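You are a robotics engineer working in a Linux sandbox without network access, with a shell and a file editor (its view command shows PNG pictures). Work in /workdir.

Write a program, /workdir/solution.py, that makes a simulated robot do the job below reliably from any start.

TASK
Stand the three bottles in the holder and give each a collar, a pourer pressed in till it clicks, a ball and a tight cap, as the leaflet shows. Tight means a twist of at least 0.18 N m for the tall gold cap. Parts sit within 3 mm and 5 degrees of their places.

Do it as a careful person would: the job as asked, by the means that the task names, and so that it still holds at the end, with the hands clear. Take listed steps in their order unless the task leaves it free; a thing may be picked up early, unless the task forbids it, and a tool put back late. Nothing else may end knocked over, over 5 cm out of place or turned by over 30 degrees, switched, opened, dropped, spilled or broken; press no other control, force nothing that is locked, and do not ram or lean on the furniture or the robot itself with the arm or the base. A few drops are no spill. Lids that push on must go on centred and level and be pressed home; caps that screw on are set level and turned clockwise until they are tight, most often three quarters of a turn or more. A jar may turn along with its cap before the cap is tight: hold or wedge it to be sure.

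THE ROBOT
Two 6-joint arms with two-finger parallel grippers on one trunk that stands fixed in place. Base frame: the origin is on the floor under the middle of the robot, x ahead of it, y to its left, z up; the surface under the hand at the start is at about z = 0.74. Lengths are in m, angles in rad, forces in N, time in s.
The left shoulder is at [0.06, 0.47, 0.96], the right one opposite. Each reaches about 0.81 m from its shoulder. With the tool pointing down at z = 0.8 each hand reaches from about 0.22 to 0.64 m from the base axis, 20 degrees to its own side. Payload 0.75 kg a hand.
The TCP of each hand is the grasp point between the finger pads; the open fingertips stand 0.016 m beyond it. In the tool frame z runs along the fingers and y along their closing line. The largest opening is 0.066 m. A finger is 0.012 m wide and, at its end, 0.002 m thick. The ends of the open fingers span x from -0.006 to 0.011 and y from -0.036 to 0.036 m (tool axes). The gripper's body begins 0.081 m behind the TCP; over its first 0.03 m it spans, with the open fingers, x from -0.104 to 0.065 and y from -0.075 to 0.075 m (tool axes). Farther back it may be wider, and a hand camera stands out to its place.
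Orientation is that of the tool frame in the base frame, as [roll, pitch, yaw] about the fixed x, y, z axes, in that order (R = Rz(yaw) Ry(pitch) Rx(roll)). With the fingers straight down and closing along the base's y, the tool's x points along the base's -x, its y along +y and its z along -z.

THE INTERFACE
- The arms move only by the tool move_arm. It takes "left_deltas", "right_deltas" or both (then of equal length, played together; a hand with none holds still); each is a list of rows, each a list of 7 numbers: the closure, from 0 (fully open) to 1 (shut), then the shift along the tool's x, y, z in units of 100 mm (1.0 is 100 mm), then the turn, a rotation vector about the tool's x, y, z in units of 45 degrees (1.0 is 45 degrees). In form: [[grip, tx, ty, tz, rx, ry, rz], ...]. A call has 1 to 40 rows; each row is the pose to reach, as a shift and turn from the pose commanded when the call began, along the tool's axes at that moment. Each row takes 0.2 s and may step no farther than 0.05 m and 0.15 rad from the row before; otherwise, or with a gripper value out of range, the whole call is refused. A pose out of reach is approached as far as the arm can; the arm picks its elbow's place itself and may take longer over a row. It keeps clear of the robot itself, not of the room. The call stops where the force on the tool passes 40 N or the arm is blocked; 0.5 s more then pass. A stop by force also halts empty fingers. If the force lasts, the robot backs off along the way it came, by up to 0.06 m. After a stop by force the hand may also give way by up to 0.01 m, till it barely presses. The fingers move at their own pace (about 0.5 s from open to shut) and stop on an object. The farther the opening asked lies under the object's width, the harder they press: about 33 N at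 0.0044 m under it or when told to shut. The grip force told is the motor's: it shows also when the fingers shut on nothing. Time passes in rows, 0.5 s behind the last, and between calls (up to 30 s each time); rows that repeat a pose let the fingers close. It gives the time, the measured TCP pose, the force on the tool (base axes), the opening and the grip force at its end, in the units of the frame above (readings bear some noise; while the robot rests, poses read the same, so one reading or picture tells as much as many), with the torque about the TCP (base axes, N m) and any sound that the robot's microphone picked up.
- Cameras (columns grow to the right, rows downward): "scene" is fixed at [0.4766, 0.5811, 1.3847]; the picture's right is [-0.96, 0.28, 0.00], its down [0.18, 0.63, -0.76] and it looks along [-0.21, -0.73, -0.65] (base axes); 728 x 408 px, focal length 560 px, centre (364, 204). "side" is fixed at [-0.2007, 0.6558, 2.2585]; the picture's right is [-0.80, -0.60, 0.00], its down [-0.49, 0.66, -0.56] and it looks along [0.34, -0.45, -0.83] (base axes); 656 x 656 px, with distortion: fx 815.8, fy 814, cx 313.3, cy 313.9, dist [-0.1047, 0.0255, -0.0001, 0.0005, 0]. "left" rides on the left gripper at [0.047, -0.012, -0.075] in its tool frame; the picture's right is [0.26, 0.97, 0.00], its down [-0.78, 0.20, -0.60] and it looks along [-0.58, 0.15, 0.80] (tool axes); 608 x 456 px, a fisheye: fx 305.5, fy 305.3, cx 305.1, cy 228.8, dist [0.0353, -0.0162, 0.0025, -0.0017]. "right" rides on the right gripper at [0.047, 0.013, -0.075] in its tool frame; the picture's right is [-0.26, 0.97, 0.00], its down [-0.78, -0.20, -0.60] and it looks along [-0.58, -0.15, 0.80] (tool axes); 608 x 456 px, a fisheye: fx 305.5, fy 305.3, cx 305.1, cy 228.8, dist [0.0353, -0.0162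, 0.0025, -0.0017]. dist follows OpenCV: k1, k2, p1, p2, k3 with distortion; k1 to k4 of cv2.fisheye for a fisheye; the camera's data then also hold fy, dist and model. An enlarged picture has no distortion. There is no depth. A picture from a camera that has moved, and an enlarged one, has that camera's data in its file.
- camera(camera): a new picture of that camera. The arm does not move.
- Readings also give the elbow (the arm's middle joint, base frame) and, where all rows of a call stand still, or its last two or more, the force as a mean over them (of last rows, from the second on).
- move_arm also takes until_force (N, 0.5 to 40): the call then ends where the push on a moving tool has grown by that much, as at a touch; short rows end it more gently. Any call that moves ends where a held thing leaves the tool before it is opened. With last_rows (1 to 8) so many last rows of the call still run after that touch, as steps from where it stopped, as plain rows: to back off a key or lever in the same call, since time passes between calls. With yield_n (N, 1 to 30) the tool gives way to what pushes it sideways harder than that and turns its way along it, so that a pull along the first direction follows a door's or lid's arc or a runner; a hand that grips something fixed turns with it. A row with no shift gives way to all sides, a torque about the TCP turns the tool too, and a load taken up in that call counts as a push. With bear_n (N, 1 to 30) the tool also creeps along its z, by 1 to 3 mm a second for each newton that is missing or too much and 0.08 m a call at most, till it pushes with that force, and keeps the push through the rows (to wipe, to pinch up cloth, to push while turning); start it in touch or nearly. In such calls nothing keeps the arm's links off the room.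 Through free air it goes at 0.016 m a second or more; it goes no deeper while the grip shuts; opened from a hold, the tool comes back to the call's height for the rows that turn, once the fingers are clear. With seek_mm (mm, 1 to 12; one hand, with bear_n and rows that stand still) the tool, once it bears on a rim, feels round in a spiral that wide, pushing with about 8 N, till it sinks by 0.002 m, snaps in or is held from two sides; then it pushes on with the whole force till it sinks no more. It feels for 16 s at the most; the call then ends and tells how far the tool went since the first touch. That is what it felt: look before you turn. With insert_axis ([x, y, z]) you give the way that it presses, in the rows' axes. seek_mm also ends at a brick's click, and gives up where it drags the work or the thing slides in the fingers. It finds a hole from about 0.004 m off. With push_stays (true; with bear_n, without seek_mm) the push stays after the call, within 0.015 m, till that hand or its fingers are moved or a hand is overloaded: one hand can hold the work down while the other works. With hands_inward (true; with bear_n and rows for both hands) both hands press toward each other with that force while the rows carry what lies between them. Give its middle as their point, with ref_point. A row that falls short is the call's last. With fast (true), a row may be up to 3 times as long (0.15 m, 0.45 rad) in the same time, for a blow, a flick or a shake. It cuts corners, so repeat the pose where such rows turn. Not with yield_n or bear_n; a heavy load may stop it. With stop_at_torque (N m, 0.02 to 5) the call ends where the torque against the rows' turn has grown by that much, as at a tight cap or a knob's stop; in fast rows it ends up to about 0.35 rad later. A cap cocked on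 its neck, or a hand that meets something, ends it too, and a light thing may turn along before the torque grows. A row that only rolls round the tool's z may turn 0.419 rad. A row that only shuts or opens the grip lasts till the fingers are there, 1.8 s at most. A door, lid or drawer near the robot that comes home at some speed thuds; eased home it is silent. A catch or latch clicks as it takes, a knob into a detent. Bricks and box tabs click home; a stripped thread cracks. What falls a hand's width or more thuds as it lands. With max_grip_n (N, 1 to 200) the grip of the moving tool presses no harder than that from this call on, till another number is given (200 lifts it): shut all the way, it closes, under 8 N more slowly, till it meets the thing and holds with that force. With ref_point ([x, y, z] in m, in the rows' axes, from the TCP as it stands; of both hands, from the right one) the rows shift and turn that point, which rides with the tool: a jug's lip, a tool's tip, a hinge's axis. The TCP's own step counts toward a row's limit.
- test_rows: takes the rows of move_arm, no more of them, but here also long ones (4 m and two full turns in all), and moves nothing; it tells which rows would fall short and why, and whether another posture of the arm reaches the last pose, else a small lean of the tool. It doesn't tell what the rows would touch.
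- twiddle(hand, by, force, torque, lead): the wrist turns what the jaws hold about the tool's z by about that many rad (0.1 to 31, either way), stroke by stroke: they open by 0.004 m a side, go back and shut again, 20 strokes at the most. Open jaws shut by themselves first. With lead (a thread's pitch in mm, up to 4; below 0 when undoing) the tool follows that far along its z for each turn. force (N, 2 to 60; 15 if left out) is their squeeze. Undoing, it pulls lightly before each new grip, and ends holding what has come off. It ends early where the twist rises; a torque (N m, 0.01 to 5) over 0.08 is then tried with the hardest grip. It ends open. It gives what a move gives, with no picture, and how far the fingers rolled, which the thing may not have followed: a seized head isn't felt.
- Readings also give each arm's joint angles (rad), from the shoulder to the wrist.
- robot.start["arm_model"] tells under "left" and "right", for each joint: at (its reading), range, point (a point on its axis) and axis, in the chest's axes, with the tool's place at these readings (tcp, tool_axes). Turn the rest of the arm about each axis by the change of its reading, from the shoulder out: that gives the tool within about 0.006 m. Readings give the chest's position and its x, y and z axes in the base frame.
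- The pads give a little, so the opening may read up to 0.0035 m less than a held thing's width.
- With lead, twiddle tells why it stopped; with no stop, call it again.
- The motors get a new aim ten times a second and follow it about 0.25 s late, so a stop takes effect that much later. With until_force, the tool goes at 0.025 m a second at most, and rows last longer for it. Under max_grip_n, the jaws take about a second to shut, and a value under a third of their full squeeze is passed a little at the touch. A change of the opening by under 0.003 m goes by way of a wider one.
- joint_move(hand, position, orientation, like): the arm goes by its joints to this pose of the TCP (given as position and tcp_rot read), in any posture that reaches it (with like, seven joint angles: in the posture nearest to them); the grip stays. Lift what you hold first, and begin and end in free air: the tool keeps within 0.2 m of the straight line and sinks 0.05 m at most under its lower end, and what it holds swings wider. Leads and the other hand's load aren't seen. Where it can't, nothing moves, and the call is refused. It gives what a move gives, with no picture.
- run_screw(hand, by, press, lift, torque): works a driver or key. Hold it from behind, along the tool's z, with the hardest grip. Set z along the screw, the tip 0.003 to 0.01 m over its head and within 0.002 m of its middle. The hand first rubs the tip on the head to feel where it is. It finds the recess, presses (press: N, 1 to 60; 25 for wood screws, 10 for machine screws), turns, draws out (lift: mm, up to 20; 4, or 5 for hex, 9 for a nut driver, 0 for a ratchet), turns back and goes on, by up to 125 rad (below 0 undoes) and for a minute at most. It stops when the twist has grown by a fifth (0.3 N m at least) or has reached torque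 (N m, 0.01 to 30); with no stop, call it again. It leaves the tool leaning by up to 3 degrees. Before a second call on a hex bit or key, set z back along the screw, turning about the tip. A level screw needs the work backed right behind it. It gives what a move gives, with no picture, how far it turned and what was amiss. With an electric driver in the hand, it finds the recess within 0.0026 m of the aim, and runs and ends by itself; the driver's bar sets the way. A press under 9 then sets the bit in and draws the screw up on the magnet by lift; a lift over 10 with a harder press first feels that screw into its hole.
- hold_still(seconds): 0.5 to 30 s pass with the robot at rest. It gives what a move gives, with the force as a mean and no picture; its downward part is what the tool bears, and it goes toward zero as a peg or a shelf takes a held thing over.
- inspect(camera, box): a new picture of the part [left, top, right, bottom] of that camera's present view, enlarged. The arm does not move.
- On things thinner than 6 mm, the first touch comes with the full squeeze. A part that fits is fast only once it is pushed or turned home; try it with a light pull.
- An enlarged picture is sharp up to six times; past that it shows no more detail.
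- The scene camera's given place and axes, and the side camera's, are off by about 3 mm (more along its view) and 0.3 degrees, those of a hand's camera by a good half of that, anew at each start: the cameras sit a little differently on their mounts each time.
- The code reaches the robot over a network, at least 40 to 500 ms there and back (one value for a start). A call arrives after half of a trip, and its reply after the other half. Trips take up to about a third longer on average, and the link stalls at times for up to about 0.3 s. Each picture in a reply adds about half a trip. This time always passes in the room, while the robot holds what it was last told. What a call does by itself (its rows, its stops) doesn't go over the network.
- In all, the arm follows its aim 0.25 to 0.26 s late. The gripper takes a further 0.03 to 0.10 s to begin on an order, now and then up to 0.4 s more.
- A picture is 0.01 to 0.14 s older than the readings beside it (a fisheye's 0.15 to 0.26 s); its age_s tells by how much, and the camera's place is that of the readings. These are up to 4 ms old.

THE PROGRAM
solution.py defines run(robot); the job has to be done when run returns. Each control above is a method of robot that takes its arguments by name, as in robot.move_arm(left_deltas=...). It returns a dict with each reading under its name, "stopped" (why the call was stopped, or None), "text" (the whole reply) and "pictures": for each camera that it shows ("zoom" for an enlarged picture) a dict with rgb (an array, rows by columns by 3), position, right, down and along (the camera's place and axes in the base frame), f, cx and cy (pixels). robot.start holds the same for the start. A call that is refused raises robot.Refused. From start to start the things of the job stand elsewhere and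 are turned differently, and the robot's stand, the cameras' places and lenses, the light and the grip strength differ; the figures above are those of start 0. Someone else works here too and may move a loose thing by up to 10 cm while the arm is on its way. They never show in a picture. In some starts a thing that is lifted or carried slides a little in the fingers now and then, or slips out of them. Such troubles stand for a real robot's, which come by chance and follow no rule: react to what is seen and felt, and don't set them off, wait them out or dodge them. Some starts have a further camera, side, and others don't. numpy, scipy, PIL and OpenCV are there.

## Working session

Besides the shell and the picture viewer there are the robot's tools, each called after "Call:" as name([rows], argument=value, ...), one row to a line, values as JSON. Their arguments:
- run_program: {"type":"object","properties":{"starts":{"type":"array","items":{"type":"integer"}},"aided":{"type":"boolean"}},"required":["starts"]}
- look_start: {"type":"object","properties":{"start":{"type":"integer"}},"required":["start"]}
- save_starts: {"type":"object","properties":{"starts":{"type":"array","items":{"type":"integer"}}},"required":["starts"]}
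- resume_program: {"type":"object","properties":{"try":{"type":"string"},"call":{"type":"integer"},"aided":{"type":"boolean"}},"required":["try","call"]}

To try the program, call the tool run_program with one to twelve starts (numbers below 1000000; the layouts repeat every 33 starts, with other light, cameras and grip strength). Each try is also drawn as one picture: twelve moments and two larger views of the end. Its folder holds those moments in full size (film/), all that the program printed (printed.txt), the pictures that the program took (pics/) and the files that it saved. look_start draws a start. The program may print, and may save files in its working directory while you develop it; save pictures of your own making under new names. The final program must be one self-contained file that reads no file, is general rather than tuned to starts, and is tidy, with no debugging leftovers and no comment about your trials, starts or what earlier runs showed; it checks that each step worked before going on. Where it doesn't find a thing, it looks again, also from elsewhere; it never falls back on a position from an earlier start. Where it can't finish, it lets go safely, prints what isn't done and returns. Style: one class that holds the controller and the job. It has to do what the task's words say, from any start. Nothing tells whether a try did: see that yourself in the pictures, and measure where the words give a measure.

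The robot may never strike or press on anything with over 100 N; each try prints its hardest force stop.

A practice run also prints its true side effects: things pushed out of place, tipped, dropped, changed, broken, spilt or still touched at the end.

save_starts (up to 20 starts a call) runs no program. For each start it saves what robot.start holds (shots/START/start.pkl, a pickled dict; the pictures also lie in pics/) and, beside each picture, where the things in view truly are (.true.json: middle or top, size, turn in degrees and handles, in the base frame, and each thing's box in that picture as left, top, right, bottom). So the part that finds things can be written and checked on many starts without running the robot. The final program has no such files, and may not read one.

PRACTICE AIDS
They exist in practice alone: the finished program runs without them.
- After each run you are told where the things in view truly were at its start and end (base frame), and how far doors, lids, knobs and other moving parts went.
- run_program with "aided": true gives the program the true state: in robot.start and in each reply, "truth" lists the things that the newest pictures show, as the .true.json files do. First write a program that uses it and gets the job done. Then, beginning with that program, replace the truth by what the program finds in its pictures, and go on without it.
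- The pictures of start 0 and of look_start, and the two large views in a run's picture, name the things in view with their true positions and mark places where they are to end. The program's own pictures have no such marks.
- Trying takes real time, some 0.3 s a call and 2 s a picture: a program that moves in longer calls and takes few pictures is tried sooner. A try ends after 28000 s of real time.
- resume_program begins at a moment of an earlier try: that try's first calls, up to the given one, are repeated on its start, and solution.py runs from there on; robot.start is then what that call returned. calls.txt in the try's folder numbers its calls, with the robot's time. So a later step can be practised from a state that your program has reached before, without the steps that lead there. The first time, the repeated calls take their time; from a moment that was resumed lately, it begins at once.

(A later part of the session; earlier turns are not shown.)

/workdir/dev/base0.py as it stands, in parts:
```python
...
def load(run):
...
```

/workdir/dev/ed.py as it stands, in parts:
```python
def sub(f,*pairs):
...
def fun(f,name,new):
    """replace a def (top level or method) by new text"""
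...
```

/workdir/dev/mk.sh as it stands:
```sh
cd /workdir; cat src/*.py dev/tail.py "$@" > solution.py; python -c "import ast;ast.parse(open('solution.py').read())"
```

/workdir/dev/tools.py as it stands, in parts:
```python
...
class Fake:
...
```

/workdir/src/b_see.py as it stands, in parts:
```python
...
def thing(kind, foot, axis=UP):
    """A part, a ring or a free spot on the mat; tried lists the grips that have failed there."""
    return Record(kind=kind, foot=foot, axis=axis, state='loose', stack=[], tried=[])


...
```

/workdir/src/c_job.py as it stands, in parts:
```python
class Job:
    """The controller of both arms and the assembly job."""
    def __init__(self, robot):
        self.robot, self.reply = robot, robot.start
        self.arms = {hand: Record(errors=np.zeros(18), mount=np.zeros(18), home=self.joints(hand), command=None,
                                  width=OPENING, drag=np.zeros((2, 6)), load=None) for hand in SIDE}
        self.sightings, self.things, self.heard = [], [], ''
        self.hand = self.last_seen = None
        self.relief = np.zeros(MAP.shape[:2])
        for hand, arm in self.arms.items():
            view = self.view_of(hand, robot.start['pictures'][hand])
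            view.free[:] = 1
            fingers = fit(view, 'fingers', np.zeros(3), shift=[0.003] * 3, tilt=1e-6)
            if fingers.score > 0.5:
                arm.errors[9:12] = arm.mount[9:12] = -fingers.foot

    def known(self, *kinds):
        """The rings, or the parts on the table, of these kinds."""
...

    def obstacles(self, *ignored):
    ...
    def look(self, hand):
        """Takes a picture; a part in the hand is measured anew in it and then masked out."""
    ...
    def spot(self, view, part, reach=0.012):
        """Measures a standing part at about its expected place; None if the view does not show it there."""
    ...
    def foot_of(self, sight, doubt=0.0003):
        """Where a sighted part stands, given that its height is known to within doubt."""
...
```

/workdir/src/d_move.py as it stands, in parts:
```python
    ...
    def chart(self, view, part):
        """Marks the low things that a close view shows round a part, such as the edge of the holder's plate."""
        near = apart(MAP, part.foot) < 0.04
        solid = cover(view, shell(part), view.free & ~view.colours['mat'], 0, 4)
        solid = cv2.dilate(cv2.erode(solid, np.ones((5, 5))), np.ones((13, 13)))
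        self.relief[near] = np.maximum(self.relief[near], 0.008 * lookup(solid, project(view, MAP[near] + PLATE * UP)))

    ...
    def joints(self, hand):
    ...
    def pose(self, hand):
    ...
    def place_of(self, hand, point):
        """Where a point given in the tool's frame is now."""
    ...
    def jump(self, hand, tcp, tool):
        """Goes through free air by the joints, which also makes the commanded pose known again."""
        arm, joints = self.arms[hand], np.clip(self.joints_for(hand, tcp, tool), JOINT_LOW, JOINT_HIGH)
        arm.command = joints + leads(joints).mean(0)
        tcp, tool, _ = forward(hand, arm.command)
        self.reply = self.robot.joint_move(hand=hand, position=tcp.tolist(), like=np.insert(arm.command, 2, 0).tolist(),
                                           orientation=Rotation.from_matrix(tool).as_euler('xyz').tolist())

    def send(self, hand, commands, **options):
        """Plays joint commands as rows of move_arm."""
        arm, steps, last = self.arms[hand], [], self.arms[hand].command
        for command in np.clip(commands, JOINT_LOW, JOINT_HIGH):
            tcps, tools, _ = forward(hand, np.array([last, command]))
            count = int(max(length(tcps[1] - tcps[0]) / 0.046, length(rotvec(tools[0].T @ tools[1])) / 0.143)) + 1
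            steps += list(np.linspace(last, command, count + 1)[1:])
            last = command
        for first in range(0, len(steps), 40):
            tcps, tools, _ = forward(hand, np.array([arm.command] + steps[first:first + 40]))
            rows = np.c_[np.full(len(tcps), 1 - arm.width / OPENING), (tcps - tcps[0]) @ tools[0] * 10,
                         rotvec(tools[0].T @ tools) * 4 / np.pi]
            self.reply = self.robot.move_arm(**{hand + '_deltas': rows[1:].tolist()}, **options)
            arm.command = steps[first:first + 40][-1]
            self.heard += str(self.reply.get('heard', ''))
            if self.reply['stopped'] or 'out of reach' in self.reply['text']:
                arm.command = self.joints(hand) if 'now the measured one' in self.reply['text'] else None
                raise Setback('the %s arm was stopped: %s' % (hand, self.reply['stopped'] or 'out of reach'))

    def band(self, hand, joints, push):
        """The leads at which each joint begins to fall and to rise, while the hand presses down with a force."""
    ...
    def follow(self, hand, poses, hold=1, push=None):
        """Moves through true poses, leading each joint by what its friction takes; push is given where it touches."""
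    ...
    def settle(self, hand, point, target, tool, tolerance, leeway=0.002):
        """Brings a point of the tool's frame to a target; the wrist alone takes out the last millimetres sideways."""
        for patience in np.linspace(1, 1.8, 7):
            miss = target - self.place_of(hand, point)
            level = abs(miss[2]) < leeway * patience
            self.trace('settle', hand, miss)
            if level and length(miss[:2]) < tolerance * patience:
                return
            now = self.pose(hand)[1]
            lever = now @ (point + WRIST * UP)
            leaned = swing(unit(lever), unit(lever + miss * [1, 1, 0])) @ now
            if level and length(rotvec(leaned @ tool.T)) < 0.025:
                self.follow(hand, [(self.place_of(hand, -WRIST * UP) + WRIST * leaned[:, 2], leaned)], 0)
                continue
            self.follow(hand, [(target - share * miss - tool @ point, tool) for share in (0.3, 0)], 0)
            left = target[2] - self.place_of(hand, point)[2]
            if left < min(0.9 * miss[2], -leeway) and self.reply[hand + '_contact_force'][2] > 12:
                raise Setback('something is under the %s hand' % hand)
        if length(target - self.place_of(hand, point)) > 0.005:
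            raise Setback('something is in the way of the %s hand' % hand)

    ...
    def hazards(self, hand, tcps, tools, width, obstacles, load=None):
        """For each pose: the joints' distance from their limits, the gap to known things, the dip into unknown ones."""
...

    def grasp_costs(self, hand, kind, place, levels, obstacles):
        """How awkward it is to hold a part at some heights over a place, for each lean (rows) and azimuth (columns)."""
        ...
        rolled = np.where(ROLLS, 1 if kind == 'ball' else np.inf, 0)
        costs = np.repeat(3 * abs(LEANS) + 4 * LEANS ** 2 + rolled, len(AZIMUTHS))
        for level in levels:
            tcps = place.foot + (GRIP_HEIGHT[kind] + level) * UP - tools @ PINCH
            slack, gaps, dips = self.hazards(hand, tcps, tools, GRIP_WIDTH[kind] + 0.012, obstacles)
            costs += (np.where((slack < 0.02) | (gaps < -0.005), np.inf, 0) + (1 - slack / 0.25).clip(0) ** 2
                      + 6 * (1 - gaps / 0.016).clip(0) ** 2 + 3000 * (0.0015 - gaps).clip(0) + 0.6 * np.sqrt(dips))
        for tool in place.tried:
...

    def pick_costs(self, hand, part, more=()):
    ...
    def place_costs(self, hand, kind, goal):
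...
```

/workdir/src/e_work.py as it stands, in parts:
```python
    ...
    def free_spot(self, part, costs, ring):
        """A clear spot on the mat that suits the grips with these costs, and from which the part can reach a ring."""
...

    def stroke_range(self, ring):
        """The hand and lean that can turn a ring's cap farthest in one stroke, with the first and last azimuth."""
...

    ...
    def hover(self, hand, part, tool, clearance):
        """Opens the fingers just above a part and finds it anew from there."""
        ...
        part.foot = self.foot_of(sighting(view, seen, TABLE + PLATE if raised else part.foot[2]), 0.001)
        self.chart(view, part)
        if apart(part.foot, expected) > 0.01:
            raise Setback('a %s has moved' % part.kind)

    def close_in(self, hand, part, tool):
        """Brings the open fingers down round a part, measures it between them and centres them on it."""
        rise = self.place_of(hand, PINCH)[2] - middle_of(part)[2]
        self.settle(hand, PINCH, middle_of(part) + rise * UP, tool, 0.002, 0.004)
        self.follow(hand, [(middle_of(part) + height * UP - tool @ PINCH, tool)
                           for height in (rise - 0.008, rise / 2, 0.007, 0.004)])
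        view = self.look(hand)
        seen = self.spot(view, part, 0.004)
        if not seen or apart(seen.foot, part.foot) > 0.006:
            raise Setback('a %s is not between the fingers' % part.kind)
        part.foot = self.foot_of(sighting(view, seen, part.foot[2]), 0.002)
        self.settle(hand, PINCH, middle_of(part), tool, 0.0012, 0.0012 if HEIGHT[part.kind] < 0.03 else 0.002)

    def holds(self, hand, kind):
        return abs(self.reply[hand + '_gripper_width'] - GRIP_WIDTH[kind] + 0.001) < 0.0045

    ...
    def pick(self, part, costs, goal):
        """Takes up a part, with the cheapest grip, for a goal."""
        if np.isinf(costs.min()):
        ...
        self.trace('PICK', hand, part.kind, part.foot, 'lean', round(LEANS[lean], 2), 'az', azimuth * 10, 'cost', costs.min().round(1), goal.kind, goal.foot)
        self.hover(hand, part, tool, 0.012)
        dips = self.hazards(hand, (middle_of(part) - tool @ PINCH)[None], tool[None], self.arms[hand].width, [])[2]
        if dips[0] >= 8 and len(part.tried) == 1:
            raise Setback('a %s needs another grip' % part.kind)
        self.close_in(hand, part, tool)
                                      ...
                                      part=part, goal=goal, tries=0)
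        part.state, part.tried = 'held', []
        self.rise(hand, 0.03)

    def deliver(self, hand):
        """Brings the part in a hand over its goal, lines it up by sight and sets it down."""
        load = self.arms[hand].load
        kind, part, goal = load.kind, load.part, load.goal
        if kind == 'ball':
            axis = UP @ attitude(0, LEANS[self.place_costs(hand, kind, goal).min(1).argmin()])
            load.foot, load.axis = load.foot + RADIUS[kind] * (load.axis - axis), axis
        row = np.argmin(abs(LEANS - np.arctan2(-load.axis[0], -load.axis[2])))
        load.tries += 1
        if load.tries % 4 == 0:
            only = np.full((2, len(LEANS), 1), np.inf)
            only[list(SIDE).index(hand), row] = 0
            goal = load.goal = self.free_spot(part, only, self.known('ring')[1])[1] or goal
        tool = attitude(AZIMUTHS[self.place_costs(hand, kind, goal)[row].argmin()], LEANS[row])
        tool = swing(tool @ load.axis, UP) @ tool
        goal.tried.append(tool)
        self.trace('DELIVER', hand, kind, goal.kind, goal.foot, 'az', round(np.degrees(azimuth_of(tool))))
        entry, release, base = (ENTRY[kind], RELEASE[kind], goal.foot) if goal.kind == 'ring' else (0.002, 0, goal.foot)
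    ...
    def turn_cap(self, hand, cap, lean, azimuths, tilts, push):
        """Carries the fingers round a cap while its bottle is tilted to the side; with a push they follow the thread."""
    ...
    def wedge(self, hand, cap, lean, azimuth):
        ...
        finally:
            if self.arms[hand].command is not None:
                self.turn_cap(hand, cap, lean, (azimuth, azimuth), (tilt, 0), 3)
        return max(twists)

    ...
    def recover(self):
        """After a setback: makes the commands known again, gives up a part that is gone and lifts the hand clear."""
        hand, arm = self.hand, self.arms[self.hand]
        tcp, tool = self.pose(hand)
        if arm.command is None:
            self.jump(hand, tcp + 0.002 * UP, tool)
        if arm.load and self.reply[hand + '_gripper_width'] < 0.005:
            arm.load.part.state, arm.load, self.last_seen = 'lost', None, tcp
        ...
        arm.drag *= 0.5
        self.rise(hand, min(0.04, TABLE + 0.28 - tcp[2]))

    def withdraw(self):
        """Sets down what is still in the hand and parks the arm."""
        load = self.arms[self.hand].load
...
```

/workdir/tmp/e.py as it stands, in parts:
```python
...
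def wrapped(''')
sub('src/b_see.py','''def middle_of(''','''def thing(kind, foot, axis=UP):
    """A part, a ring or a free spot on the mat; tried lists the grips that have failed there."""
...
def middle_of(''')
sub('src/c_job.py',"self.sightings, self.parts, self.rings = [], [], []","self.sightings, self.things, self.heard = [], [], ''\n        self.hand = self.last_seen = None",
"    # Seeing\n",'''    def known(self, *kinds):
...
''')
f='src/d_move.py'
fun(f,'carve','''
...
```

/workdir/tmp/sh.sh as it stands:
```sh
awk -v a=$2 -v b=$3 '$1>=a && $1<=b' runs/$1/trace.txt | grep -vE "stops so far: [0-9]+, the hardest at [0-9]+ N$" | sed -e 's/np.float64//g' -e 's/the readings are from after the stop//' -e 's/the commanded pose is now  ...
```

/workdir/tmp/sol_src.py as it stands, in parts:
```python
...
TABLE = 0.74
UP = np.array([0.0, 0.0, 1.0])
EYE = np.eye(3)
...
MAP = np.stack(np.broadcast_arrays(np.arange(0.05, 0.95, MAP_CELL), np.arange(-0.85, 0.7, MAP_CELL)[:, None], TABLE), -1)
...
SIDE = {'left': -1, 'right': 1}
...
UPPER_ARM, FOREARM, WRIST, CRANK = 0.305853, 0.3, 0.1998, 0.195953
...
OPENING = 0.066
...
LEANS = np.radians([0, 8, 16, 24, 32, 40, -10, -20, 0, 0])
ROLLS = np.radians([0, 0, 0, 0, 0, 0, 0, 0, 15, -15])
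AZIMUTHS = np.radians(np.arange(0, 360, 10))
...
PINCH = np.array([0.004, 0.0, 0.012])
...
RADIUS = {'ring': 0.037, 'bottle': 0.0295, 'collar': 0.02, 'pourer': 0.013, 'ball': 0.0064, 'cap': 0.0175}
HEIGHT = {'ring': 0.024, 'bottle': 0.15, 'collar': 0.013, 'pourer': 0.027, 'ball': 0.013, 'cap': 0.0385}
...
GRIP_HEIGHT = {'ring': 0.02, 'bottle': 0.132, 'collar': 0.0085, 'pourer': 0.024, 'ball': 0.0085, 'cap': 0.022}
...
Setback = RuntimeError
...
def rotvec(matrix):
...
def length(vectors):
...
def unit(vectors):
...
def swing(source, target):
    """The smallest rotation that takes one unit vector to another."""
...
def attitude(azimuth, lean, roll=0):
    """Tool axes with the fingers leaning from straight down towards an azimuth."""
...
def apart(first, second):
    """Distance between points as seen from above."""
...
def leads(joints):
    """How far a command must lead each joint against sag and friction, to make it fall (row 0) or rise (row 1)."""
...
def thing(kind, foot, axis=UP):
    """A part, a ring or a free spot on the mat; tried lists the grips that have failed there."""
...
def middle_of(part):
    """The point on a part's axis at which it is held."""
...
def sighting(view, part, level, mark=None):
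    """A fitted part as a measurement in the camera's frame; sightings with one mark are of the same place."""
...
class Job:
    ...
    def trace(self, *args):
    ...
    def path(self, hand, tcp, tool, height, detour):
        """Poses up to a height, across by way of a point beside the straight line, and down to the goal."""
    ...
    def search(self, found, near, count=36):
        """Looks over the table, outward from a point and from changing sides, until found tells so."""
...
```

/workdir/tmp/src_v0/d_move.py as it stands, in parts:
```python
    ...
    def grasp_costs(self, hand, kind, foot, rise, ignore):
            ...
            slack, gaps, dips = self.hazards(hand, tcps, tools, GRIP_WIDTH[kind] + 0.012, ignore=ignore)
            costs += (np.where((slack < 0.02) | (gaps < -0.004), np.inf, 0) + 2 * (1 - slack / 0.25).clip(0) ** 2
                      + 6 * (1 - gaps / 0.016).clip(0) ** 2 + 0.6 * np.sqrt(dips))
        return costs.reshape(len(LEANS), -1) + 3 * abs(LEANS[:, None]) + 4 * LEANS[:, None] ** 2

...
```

```bash
cd /workdir && cat > tmp/go.py <<'E'
import sys,glob,re,numpy as np
n=0
for f in sorted(glob.glob('/workdir/runs/%s*/trace.txt'%sys.argv[1])):
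    for l in open(f):
        if ' settle' in l: s=np.array(re.search(r'\[(.*?)\]',l).group(1).split(),float)
        if 'PICK' in l: first=True
        if 'DELIVER' in l and first: s0=s
        m=re.search(r'^(\d+) \S+ held (\w+) mid \[(.*?)\] axis \[(.*?)\] score (\S+)',l)
        if m and first:
            first=False; n+=1; p=np.array(m.group(3).split(),float)
            if abs(p[2]-12+s0[2])>2 or abs(p[0]-4)>3 or float(m.group(5))<.36: print(f.split('/')[-2],m.group(1),m.group(2),p,'settle',s0,m.group(4),m.group(5))
print(n)
E
python tmp/go.py 02[34]
```

```text
023_start1 158 collar [ 3.5 -0.3 17.6] settle [-0.3 -0.7 -1.2]  0.017  0.008 -1.    0.73
023_start19 226 pourer [ 3.7 -0.5 14.3] settle [2.9 0.2 5.7] -0.081 -0.019 -0.997 0.57
023_start22 48 ball [ 2.  -0.3 13.9] settle [ 0.6 -0.2  1.2] -0.405  0.002 -0.914 0.59
023_start22 113 bottle [ 4.7 -0.1 10.6] settle [-0.5  0.4 -0.6] -0.651 -0.004 -0.759 0.43
023_start22 316 ball [ 3.7 -0.4 14.6] settle [-0.7 -1.1 -0.2] -0.139  0.003 -0.99  0.65
023_start22 426 cap [ 3.3 -0.2  9.7] settle [-0.1 -1.2 -0.6]  0.017  0.001 -1.    0.74
023_start3 30 ball [ 4.3 -0.2 10.8] settle [-0.8 -0.5 -0.9] -0.139  0.002 -0.99  0.55
023_start3 50 bottle [ 4.9 -0.3 10.7] settle [-0.  -1.  -2.2]  0.005 -0.004 -1.    0.63
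023_start4 51 ball [ 2.7 -0.5 14.9] settle [-0.4  0.1 -0.8]  0.001  0.003 -1.    0.60
023_start4 236 pourer [ 1.5 -0.6 14.3] settle [-0.4  1.3  0.6] -0.068 -0.051 -0.996 0.63
024_start11 29 ball [ 5.6 -0.2 10.3] settle [ 0.  -0.8 -1. ] -0.001  0.001 -1.    0.52
024_start12 186 ball [ 0.7 -0.1 16.2] settle [-1.4 -1.  -4.1]  0.002  0.004 -1.    0.69
024_start12 548 ball [ 5.4 -0.2 16.3] settle [-2.   0.5 -1.5]  0.001 -0.001 -1.    0.68
024_start12 576 cap [ 1.4  0.  17.9] settle [ 1.4  0.3 -2.2]  0.008  0.002 -1.    0.79
024_start12 785 cap [ 3.6  0.  17.9] settle [-0.3 -1.4 -0.9]  0.009  0.002 -1.    0.81
024_start13 343 ball [3.8 0.1 9.9] settle [-0.6  0.6 -0.4]  0.    -0.001 -1.    0.60
024_start13 606 ball [ 3.7  0.4 14.9] settle [-0.3  0.2  0. ]  0.001 -0.    -1.    0.63
024_start13 712 ball [ 4.6  0.2 14.5] settle [-0.6 -0.3 -0.2]  0.001  0.    -1.    0.62
024_start13 770 ball [ 2.4  0.2 14.7] settle [ 0.5 -1.1 -0.4]  0.001 -0.001 -1.    0.56
024_start13 820 ball [2.3 0.1 9.1] settle [1.  0.3 0.9]  0.001 -0.    -1.    0.61
024_start13 873 ball [ 4.4  0.  10.8] settle [-0.8 -0.6 -0.9] -0. -0. -1. 0.56
024_start6 146 collar [ 3.3 -0.2 10.4] settle [ 0.1 -0.6 -0.5]  0.011  0.008 -1.    0.71
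024_start6 326 ball [ 5.6  0.3 10.6] settle [-0.3 -0.9 -0.7] -0.532 -0.002 -0.847 0.49
024_start7 281 ball [ 0.9 -0.6 15. ] settle [ 0.9 -0.  -0.1]  0.001  0.002 -1.    0.56
024_start8 245 ball [ 4.   0.  15.5] settle [ 0.9 -0.9 -1.2]  0.001  0.002 -1.    0.47
024_start8 510 cap [ 3.6 -0.1 17.8] settle [ 0.2 -0.2 -1.5] -0.269  0.003 -0.963 0.79
024_start9 447 cap [ 5.3 -0.3 10. ] settle [-1.  -1.  -0.8] -0.012  0.006 -1.    0.83
258
```

```bash
cd /workdir && sh tmp/sh.sh 024_start12 566 590 400 | grep -E "held|TRUE|spot|lower|PICK" | sed -e "s/('bottle[^)]*)//; s/('collar[^)]*)//; s/('pourer[^)]*)//; s/('ball[^)]*)//" | cut -c1-200; python - <<'E'
import sys; sys.path[:0]=['dev']
from base0 import load
import numpy as np
L=load('024_start12')
for n,name,kw,r in L[570:580]:
    T=[t for t in r.get('truth') or [] if 'cap' in t['name'] and t['centre'][2]>.765]
    print(n,name,r['time'],r['right_position'],r['right_gripper_width'],r['right_gripper_force'],[(t['centre'],t['foot_top_z']) for t in T])
E
```

```text
567 963/1405 spot cap [ 0.278 -0.268 0.74 ] d [-0.2 0. 0.3] score 0.74 share 0.90 col 0.93
576 977/1420 held cap mid [ 1.4 0. 17.9] axis [ 0.008 0.002 -1. ] score 0.79 share 0.68
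576 977/1420 spot pourer [ 0.363 -0.101 0.884] d [ 0.1 -0.3 1.1] score 0.77 share 1.00 col 0.71
580 981/1426 TRUE [, , , ('cap', [0.361, -0.1, 0.936], -125.0, 0, [0.916, 0.956]), ]
581 983/1428 lower [-0.4 0.2 -6. ] left 24.6
582 984/1430 lower [ -0.7 0.3 -11.8] left 18.7
583 985/1432 lower [ 0.7 0.9 -17.3] left 13.2
584 987/1434 lower [ 0.3 0.5 -27.3] left 3.2
585 988/1437 lower [ -0.2 -0.1 -29.8] left 0.7
589 992/1443 TRUE [, , , ('cap', [0.361, -0.1, 0.906], -126.0, 0, [0.886, 0.925]), ]
570 move_arm 966.8 [0.2803, -0.2684, 0.7757] 0.0468 0.1 []
571 move_arm 968.1 [0.2814, -0.2689, 0.7751] 0.0468 0.1 []
572 move_arm 969.2 [0.2783, -0.2705, 0.775] 0.0468 0.0 []
573 move_arm 971.2 [0.2772, -0.2712, 0.7749] 0.0331 16.0 []
574 move_arm 972.8 [0.2792, -0.2694, 0.8076] 0.0331 15.6 [([0.277, -0.267, 0.793], [0.773, 0.812])]
575 move_arm 976.8 [0.3894, -0.1187, 0.9633] 0.0331 14.7 [([0.387, -0.117, 0.945], [0.925, 0.965])]Traceback (most recent call last):
  File "<stdin>", line 7, in <module>
KeyError: 'time'
```

```bash
cd /workdir && export OMP_NUM_THREADS=1 && python - <<'E'
import sys; sys.path[:0]=['dev']
from ed import sub,fun
sub('src/e_work.py',
"""        if kind == 'ball':
            axis = UP @ attitude(0, LEANS[self.place_costs(hand, kind, goal).min(1).argmin()])
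            load.foot, load.axis = load.foot + RADIUS[kind] * (load.axis - axis), axis
        row = np.argmin(abs(LEANS - np.arctan2(-load.axis[0], -load.axis[2])))
        load.tries += 1
        if load.tries % 4 == 0:
            only = np.full((2, len(LEANS), 1), np.inf)
            only[list(SIDE).index(hand), row] = 0
            goal = load.goal = self.free_spot(part, only, self.known('ring')[1])[1] or goal
        tool = attitude(AZIMUTHS[self.place_costs(hand, kind, goal)[row].argmin()], LEANS[row])
        tool = swing(tool @ load.axis, UP) @ tool
        goal.tried.append(tool)
""","""        goal.tried.append(tool)
""",
"""        load = self.arms[hand].load
        kind, part, goal = load.kind, load.part, load.goal
""","""        load = self.arms[hand].load
        tool = self.plan_delivery(hand, load)
        kind, part, goal = load.kind, load.part, load.goal
""",
"    def stroke_range(",'''    def plan_delivery(self, hand, load):
        """The tool axes for setting a load down; one that keeps missing its goal goes to the mat, for a new grip."""
        uprights, costs = UP @ attitude(0, LEANS, ROLLS), self.place_costs(hand, load.kind, load.goal)
        row = costs.min(1).argmin() if load.kind == 'ball' else np.argmax(uprights @ load.axis)
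        if load.kind == 'ball':
            load.foot, load.axis = load.foot + RADIUS['ball'] * (load.axis - uprights[row]), uprights[row]
        load.tries += 1
        if load.tries % 4 == 0 or np.isinf(costs[row].min()):
            only = np.full((2, len(LEANS), 1), np.inf)
            only[list(SIDE).index(hand), row] = 0
            ring = min(self.known('ring'), key=lambda ring: apart(ring.foot, load.goal.foot))
            load.goal = self.free_spot(load.part, only, ring)[1] or load.goal
            costs = self.place_costs(hand, load.kind, load.goal)
        tool = attitude(AZIMUTHS[costs[row].argmin()], LEANS[row], ROLLS[row])
        return swing(tool @ load.axis, UP) @ tool

    def stroke_range(''',
"""        self.chart(view, part)
""","""        self.chart(view, part)
        for ring in self.known('ring'):
            beside = not ring.stack and apart(ring.foot, part.foot) < 0.06 and self.spot(view, ring, 0.006)
            if beside:
                ring.foot = np.r_[(part.foot + beside.foot - seen.foot)[:2], ring.foot[2]]
""",
"""        dips = self.hazards(hand, (middle_of(part) - tool @ PINCH)[None], tool[None], self.arms[hand].width, [])[2]
        if dips[0] >= 8 and len(part.tried) == 1:
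""","""        tcp = self.grip_point(part.kind, part) - tool @ PINCH
        _, gaps, dips = self.hazards(hand, tcp[None], tool[None], self.arms[hand].width, self.obstacles(part))
        if (dips[0] >= 8 or gaps[0] < 0) and len(part.tried) == 1:
            part.tried = [EYE]
""",
"""        if arm.command is None:
            self.jump(hand, tcp + 0.002 * UP, tool)
""","",
"""        self.rise(hand, min(0.04, TABLE + 0.28 - tcp[2]))
""","""        self.rise(hand, min(0.04, TABLE + 0.28 - tcp[2]))
        if arm.stopped:
            self.jump(hand, *self.pose(hand))
""",
"""            if self.arms[hand].command is not None:
                self.turn_cap(hand, cap, lean, (azimuth, azimuth), (tilt, 0), 3)
""","""            self.turn_cap(hand, cap, lean, (azimuth, azimuth), (tilt, 0), 3)
""",
"makes the commands known again, gives up a part that is gone and lifts the hand clear","gives up a part that is gone, lifts the hand clear and makes its command known again")
fun('src/e_work.py','close_in','''
    def close_in(self, hand, part, tool):
        """Brings the open fingers down round a part, measures it between them and centres them on it."""
        point = self.grip_point(part.kind, part)
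        rise = self.place_of(hand, PINCH)[2] - point[2]
        self.settle(hand, PINCH, point + rise * UP, tool, 0.002, 0.004)
        self.follow(hand, [(point + left * UP - tool @ PINCH, tool) for left in (rise - 0.008, rise / 2, 0.007, 0.004)])
        view = self.look(hand)
        seen = self.spot(view, part, 0.004)
        if not seen or apart(seen.foot, part.foot) > 0.006:
            raise Setback('a %s is not between the fingers' % part.kind)
        part.foot = self.foot_of(sighting(view, seen, part.foot[2]), 0.002)
        leeway = 0.0012 if HEIGHT[part.kind] < 0.03 else 0.002
        self.settle(hand, PINCH, self.grip_point(part.kind, part), tool, 0.0012, leeway)
''')
sub('src/c_job.py',"width=OPENING, drag=np.zeros((2, 6)), load=None) for hand in SIDE}","stopped=False, width=OPENING, drag=np.zeros((2, 6)), load=None) for hand in SIDE}")
sub('src/d_move.py',"        arm.command = joints + leads(joints).mean(0)\n","        arm.command, arm.stopped = joints + self.band(hand, joints, 0).mean(0), False\n",
"arm.command = self.joints(hand) if 'now the measured one' in self.reply['text'] else None","arm.command, arm.stopped = self.joints(hand), True",
"""            count = int(max(length(tcps[1] - tcps[0]) / 0.046, length(rotvec(tools[0].T @ tools[1])) / 0.143)) + 1
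""","""            count = int(max(length(tcps[1] - tcps[0]) / 0.046, length(rotvec(tools[0].T @ tools[1])) / 0.143,
                            abs(np.log((command[2] - CRANK) / (last[2] - CRANK))) / 0.12)) + 1
""",
"""                raise Setback('something is under the %s hand' % hand)
        if length(target - self.place_of(hand, point)) > 0.005:""","""                break
        if length(target - self.place_of(hand, point)) > 0.005:""",
"""        for level in levels:
            tcps = place.foot + (GRIP_HEIGHT[kind] + level) * UP - tools @ PINCH
""","""        for level in levels:
            tcps = self.grip_point(kind, place) + level * UP - tools @ PINCH
""",
"+ (1 - slack / 0.25).clip(0) ** 2\n","+ 2 * (1 - slack / 0.25).clip(0) ** 2\n",
"    def grasp_costs(",'''    def grip_point(self, kind, place):
        """Where a part at a place is pinched: on its axis, but a ball by a ring's wall a little away from that."""
        aside = np.zeros(3)
        for ring in self.known('ring') if kind == 'ball' else ():
            beside = apart(place.foot, ring.foot) - RADIUS['ring'] + 0.0035
            aside[:2] += unit((place.foot - ring.foot)[:2]) * np.sign(beside) * max(0.0195 - abs(beside), 0) / 2
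        return place.foot + GRIP_HEIGHT[kind] * UP + unit(aside) * min(length(aside), 0.003)

    def grasp_costs(''')
E
cat > tmp/waist.py <<'E'
import sys; sys.path[:0]=['/workdir/dev']
from tools import *
L=load('011_start0'); j=Job(Fake(L)); mid=np.array([.36,-.1,.746])
rings=[thing('ring',mid+[0,d,0]) for d in(-.092,0,.092)]
for x in (-25,-20,-13,-7,0,4,7,10,13,16,20,25,30,35):
    o=''
    top=46-np.sqrt(43.5**2-x*x)
    for y in (0,top/2,top):
        b=thing('ball',mid+[x/1e3,.046+y/1e3,0]); j.things=rings+[b]
        c=j.pick_costs('right',b); l,a=np.unravel_index(c.argmin(),c.shape); t=attitude(AZIMUTHS[a],LEANS[l],ROLLS[l])
        g=j.hazards('right',(j.grip_point('ball',b)-t@PINCH)[None],t[None],.025,rings)[1][0]
        o+=' | y%4.1f row%d az%3d gap %4.1f'%(y,l,a*10,g*1e3)
    print(x,o)
E
python tmp/waist.py; python tmp/pl.py
```

```text
-25  | y 0.0 row8 az 90 gap  0.3 | y 5.2 row8 az 70 gap  1.3 | y10.4 row9 az230 gap  2.5
-20  | y 0.0 row8 az 90 gap -0.4 | y 3.7 row9 az270 gap  0.5 | y 7.4 row8 az 60 gap  0.1
-13  | y 0.0 row8 az 90 gap -0.6 | y 2.2 row9 az270 gap -0.4 | y 4.5 row8 az 80 gap -0.3
-7  | y 0.0 row2 az100 gap -0.1 | y 1.5 row2 az100 gap -0.1 | y 3.1 row2 az100 gap  0.1
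0  | y 0.0 row1 az 90 gap  0.9 | y 1.2 row1 az 90 gap  0.9 | y 2.5 row1 az 90 gap  0.9
4  | y 0.0 row8 az270 gap -0.1 | y 1.3 row8 az270 gap -0.1 | y 2.7 row8 az270 gap -0.1
7  | y 0.0 row2 az 80 gap -0.1 | y 1.5 row2 az 80 gap -0.1 | y 3.1 row2 az 80 gap  0.1
10  | y 0.0 row0 az 90 gap -0.6 | y 1.8 row0 az270 gap -0.5 | y 3.7 row8 az270 gap  0.2
13  | y 0.0 row8 az270 gap -0.6 | y 2.2 row8 az270 gap -0.4 | y 4.5 row8 az270 gap -0.4
16  | y 0.0 row0 az 90 gap -0.5 | y 2.8 row8 az270 gap -0.3 | y 5.5 row8 az280 gap -0.6
20  | y 0.0 row8 az270 gap -0.4 | y 3.7 row8 az270 gap  0.5 | y 7.4 row8 az290 gap -0.0
25  | y 0.0 row8 az270 gap  0.3 | y 5.2 row8 az280 gap  1.4 | y10.4 row8 az300 gap  2.1
30  | y 0.0 row8 az270 gap  1.7 | y 7.2 row8 az300 gap  4.0 | y14.5 row6 az320 gap  3.8
35  | y 0.0 row9 az 40 gap  4.0 | y10.1 row0 az320 gap  5.5 | y20.2 row6 az320 gap  4.9
0 2s  []
1 5s capR(0.47,-0.15)>(0.34,-0.35) l0 0.1 | botL(0.52,0.06) l32 6.2 [('r', 8, 2.2)]
2 2s  []
3 2s botR(0.55,-0.03) l32 6.0 | botL(0.32,0.16) l32 7.1 []
4 9s balR(0.31,-0.20)>(0.55,-0.39) l0 1.3 | balR(0.36,-0.05)>(0.55,-0.30) l-10 5.0 []
5 6s balR(0.27,-0.00)>(0.55,-0.39) l0 0.1 | botL(0.47,0.08) l32 6.5 []
6 6s balR(0.43,-0.15)>(0.43,-0.43) l0 13.9 | botL(0.59,0.17) l32 6.7 | balL(0.51,0.07) l0 5.1 | balR(0.39,-0.33) l40 8.6 []
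7 5s colR(0.27,-0.13)>(0.51,-0.39) l0 0.0 []
8 6s pouR(0.28,-0.17)>(0.51,-0.30) l0 0.0 | botR(0.29,0.14) l24 5.8 []
9 5s pouL(0.44,0.05)>(0.51,0.24) l-20 3.9 []
10 6s botL(0.53,0.14) l40 8.9 | botL(0.35,0.24)>(0.30,-0.01) l0 0.0 []
11 8s balR(0.36,-0.10)>(0.47,-0.39) l0 3.3 | botL(0.44,0.37)>(0.26,0.03) l0 1.3 []
12 6s balR(0.37,-0.06)>(0.51,-0.39) l0 14.7 | colR(0.21,-0.48) l-20 7.2 []
13 3s botL(0.53,0.31) l32 6.7 [('r', 8, 2.2)]
14 3s  []
15 2s botL(0.57,0.14) l32 6.2 [('r', 8, 2.2)]
16 2s botL(0.40,0.10) l24 5.3 | botR(0.25,0.16) l24 6.2 []
17 8s balL(0.28,0.08)>(0.43,0.24) l-20 2.8 | pouR(0.43,-0.08)>(0.30,-0.26) l0 0.0 []
18 3s  [('r', 24, 2.0)]
19 6s balR(0.27,-0.08)>(0.51,-0.39) l0 0.0 | botL(0.35,0.16) l32 8.0 | pouL(0.55,0.03) l24 5.6 | balR(0.19,-0.13) l24 12.2 []
20 8s balL(0.44,0.06)>(0.30,0.24) l8 1.7 | pouR(0.43,-0.01)>(0.43,-0.30) l-10 2.7 | botR(0.56,0.01) l40 8.9 []
21 2s botL(0.46,0.09) l32 6.2 | balL(0.58,0.03) l40 6.5 | capR(0.59,-0.06) l32 6.6 [('r', 8, 2.2)]
22 9s balR(0.56,-0.06)>(0.34,-0.30) l24 3.5 | pouR(0.54,-0.02)>(0.30,0.03) l24 6.4 | botR(0.37,0.13) l32 6.3 | botL(0.58,0.18) l32 6.5 | botR(0.51,0.06) l40 8.9 [('r', 8, 2.8)]
```

```bash
cd /workdir && export OMP_NUM_THREADS=1 && python - <<'E'
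import sys; sys.path[:0]=['dev']
from ed import sub,fun
sub('src/e_work.py',"""        self.hover(hand, part, tool, 0.012)
""","""        charted = part.charted
        self.hover(hand, part, tool, 0.012)
""","""        if (dips[0] >= 8 or gaps[0] < 0) and len(part.tried) == 1:
            part.tried = [EYE]
            raise Setback('a %s needs another grip' % part.kind)
""","""        if not charted and (dips[0] >= 8 or gaps[0] < 0):
            part.tried.pop()
            return
""","part.state, part.tried = 'held', []","part.state, part.tried, part.charted = 'held', [], False",
'''"""Takes up a part, with the cheapest grip, for a goal."""''','''"""Takes up a part for a goal with the cheapest grip, unless the first close view calls for a new plan."""''')
sub('src/b_see.py',"stack=[], tried=[])","stack=[], tried=[], charted=False)")
sub('src/d_move.py',"        near = apart(MAP, part.foot) < 0.04\n","        near, part.charted = apart(MAP, part.foot) < 0.04, True\n")
E
sh dev/mk.sh
```

```text
(no output)
```

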